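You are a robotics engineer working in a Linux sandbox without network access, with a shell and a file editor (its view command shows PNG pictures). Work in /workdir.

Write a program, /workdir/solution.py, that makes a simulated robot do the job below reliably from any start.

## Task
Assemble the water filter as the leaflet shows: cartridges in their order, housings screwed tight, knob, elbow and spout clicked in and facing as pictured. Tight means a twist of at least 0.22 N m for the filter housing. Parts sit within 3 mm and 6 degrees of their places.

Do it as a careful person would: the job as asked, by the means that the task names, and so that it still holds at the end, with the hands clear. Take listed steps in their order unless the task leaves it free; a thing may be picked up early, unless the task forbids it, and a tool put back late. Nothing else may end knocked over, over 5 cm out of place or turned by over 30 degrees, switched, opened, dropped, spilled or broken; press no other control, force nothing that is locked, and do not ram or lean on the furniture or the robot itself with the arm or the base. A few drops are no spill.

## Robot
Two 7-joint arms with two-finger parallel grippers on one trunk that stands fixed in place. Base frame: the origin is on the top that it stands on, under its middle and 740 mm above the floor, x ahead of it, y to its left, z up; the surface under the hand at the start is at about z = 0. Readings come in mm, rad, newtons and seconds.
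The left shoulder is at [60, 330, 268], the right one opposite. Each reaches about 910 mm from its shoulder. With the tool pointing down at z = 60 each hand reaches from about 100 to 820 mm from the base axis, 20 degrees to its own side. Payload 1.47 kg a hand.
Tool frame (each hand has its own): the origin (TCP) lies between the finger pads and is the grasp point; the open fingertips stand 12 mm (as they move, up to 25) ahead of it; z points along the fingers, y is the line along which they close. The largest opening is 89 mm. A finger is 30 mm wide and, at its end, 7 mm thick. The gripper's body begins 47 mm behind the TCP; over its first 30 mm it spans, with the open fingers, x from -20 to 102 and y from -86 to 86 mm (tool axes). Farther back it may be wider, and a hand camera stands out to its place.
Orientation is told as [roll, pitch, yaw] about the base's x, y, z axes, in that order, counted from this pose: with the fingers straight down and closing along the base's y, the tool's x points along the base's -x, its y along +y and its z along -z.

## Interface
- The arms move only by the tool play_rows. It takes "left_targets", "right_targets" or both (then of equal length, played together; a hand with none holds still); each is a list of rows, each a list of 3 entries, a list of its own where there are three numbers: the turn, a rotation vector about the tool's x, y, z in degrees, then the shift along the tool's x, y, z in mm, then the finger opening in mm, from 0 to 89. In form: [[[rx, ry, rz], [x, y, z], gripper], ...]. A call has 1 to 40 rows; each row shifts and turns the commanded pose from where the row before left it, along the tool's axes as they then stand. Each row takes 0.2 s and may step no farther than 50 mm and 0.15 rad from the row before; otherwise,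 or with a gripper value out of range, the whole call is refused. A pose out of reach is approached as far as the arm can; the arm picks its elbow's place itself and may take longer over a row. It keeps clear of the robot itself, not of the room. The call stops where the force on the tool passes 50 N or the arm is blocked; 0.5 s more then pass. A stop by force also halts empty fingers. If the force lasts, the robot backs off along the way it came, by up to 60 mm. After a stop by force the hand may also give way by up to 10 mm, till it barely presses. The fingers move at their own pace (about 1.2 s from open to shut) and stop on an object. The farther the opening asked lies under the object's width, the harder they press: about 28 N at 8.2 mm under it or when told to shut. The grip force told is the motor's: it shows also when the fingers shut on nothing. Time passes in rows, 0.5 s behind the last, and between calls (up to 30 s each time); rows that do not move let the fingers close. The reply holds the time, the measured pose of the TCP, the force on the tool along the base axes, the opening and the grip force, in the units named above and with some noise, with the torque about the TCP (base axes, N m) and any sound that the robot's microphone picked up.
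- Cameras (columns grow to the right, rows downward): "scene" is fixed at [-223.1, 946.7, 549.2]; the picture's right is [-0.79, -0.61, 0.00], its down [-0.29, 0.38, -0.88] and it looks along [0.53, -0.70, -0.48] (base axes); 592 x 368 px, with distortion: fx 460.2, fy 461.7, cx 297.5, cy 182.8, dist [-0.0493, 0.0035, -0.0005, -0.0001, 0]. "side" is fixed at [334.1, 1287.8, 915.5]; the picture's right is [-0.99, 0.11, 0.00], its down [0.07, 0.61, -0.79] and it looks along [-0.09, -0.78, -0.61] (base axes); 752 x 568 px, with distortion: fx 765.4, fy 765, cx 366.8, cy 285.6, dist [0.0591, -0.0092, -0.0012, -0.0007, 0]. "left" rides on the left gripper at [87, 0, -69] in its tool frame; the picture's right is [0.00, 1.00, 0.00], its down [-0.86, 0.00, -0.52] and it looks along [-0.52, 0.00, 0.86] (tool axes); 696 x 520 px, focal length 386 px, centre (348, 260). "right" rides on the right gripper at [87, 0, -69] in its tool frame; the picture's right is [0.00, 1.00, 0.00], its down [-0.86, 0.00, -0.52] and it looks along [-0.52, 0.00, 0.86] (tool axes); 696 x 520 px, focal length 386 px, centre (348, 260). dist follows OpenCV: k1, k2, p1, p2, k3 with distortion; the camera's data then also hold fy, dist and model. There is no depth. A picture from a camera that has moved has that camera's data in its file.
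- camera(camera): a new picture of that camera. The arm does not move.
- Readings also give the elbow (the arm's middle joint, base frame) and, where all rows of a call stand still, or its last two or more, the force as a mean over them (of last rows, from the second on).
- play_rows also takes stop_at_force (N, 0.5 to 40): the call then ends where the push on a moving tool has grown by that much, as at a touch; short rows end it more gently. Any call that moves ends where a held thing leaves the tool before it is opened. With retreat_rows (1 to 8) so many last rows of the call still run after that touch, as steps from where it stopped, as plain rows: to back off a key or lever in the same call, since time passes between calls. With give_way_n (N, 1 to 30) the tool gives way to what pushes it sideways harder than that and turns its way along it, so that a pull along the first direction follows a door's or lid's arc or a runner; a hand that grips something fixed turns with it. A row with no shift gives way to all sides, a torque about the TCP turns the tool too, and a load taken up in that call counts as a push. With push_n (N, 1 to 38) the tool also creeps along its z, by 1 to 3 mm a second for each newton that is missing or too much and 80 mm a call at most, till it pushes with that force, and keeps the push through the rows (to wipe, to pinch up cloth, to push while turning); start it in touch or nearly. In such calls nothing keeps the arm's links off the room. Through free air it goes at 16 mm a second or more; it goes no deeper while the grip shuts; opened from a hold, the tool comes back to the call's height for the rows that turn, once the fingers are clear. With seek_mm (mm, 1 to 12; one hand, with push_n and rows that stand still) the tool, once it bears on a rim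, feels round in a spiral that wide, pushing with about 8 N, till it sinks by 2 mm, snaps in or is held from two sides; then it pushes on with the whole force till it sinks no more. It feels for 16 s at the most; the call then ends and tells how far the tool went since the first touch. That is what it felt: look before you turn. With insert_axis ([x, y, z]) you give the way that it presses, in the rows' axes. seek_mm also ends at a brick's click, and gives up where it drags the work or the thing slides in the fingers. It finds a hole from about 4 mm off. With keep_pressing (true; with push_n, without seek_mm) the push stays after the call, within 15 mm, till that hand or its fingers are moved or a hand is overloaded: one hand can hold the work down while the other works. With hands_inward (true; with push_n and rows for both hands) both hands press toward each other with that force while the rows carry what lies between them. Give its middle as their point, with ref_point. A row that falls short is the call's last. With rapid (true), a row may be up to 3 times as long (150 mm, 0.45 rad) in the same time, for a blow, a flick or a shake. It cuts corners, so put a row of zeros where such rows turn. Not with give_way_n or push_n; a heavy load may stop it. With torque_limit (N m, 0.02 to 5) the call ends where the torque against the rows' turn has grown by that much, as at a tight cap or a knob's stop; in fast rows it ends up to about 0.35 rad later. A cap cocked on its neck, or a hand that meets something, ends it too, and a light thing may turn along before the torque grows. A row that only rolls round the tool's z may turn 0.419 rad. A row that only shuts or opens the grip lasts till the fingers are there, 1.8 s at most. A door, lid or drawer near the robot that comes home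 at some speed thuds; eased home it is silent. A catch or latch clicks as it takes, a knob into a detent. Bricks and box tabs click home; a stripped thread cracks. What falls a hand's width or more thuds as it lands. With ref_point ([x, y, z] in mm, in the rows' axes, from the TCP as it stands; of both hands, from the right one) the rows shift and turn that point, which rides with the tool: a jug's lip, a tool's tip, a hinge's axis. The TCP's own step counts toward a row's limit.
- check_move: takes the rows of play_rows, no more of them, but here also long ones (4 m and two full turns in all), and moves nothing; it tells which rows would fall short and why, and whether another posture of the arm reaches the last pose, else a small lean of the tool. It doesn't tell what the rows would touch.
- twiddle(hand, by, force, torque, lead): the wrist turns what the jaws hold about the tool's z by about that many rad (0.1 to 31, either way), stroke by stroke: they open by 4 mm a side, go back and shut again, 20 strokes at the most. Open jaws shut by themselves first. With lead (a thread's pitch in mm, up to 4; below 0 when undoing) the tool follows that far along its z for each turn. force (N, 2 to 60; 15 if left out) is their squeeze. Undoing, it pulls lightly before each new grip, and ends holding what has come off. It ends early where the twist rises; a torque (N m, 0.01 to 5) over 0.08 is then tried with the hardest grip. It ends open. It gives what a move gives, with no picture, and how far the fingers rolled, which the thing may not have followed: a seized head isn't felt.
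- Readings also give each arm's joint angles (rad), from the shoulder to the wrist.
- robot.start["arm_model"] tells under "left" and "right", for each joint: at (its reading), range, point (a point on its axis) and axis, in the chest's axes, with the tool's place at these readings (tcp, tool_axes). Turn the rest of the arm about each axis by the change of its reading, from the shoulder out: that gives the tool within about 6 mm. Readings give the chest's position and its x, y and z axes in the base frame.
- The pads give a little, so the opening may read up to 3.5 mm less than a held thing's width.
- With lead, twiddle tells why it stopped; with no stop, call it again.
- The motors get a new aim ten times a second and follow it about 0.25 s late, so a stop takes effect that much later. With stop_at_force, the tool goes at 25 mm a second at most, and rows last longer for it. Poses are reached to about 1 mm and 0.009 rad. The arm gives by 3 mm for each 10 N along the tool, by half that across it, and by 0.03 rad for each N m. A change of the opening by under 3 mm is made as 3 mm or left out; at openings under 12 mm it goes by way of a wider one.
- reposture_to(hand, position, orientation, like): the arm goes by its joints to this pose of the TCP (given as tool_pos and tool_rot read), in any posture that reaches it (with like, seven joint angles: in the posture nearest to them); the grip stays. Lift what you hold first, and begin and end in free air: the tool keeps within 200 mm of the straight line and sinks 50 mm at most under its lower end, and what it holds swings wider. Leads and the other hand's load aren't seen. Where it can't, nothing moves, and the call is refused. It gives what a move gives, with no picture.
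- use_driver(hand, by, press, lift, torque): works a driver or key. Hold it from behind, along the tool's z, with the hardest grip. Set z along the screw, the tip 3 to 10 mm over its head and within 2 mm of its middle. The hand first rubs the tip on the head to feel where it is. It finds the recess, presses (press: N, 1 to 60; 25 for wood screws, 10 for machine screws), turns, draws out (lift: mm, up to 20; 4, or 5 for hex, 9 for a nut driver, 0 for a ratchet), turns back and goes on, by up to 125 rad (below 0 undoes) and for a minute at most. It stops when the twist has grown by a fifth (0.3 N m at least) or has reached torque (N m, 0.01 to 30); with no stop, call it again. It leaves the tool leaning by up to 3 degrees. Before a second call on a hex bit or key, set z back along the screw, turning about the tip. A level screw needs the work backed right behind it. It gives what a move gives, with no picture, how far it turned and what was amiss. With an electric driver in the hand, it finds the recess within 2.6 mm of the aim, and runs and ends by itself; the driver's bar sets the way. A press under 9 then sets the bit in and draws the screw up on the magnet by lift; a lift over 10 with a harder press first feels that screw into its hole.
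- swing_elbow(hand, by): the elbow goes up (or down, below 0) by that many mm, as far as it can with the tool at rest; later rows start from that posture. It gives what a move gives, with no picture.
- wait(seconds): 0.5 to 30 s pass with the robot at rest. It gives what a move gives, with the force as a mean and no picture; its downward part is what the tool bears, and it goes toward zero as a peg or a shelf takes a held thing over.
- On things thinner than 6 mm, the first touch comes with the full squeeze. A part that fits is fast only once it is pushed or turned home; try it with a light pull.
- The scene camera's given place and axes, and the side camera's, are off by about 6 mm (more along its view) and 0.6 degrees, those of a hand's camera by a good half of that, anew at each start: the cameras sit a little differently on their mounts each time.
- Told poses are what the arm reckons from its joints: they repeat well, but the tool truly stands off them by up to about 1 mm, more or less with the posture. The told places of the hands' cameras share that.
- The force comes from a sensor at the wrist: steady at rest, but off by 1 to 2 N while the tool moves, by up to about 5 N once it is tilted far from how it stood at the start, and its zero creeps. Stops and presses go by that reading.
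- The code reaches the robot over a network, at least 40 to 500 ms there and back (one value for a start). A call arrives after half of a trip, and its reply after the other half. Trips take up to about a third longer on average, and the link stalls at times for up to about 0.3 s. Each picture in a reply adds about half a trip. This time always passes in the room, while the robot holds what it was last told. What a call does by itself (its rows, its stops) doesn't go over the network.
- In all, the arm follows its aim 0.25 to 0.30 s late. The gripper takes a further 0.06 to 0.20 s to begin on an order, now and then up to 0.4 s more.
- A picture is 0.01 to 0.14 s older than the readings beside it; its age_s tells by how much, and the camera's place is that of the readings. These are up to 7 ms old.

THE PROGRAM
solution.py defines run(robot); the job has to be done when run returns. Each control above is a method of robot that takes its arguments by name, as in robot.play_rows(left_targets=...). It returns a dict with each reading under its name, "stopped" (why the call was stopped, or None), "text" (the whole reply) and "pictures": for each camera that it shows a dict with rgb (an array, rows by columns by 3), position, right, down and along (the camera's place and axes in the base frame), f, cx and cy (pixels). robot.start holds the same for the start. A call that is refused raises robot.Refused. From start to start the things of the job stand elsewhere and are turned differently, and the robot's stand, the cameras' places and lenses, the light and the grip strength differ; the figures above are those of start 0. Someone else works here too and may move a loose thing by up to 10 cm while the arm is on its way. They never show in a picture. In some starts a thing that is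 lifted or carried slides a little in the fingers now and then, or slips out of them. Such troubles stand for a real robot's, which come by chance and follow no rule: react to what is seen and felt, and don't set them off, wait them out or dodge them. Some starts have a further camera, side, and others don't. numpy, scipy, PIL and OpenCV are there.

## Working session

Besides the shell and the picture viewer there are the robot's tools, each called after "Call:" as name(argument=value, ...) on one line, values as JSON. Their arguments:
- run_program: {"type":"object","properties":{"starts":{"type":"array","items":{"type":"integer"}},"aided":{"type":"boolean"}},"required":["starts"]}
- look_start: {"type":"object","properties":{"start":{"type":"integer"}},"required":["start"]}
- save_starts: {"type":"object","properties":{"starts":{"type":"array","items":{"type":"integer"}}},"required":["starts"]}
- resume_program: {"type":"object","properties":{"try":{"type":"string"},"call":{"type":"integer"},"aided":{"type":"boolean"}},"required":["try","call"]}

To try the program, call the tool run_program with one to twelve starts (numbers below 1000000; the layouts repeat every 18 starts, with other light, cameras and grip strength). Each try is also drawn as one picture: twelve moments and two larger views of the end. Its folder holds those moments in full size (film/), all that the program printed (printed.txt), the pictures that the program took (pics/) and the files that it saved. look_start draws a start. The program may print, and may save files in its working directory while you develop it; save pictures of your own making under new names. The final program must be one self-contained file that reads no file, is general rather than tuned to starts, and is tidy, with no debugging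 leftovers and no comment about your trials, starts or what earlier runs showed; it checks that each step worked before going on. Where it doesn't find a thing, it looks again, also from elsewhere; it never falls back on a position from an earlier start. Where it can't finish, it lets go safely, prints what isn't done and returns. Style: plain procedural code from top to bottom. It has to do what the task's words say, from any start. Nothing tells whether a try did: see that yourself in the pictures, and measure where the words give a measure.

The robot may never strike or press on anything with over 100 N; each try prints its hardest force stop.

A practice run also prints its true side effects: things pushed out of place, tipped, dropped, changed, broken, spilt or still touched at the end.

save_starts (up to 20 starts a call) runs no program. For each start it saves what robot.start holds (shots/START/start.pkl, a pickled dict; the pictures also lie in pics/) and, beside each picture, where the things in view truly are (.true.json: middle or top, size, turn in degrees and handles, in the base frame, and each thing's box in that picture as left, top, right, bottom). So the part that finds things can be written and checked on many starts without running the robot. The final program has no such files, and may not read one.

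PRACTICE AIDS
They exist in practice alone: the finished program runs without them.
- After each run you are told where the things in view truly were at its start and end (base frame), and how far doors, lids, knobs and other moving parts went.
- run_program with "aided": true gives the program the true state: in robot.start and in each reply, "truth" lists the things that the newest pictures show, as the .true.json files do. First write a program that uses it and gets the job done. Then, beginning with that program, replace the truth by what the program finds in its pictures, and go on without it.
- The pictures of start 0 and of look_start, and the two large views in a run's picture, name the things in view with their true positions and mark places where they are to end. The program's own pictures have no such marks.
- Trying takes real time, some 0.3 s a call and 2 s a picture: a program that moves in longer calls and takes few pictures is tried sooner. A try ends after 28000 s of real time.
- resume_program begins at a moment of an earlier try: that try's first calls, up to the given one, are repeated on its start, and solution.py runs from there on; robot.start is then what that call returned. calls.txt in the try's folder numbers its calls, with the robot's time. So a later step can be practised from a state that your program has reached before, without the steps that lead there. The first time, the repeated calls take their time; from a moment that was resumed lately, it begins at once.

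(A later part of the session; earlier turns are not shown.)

View /workdir/view/a.png

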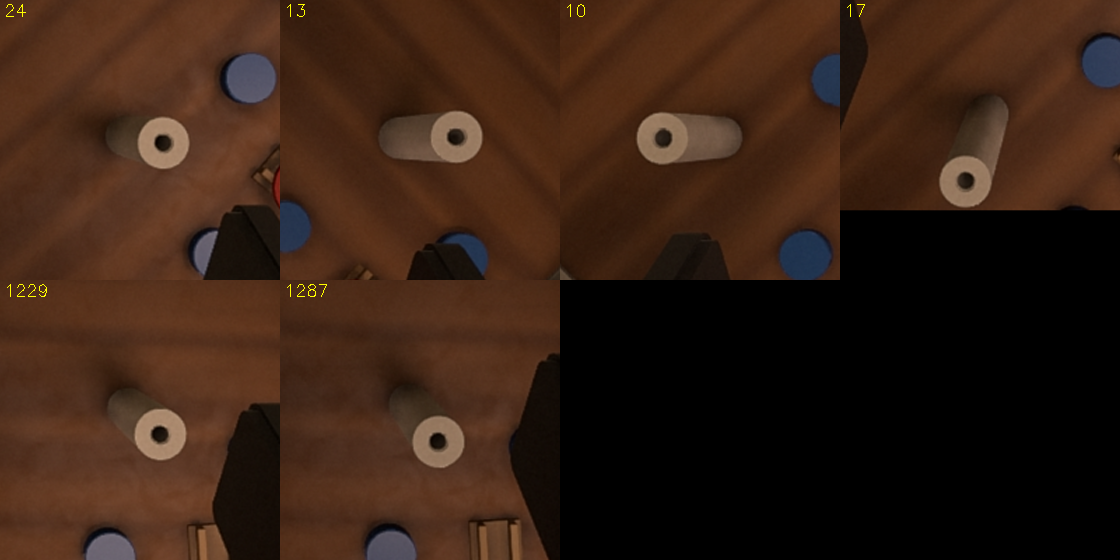

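```bash
cd /workdir && cmp solution.py runs/049_start215/solution.py && echo "identical to the tested file"; python -m py_compile solution.py && echo compiles; grep -nE '\bopen\(|pickle|imread|imwrite|truth|note\(|/workdir' solution.py | head; grep -n '^import\|^from' solution.py
```

```text
identical to the tested file
compiles
2:import warnings
3:from itertools import chain, islice, product
5:import cv2
6:import numpy as np
7:from scipy import ndimage
8:from scipy.spatial.transform import Rotation
```

```bash
cd /workdir && cmp solution.py dev/final_049.py && python3 -c "import ast;ast.parse(open('solution.py').read());print('identical to tested file, parses')"
```

```text
identical to tested file, parses
```

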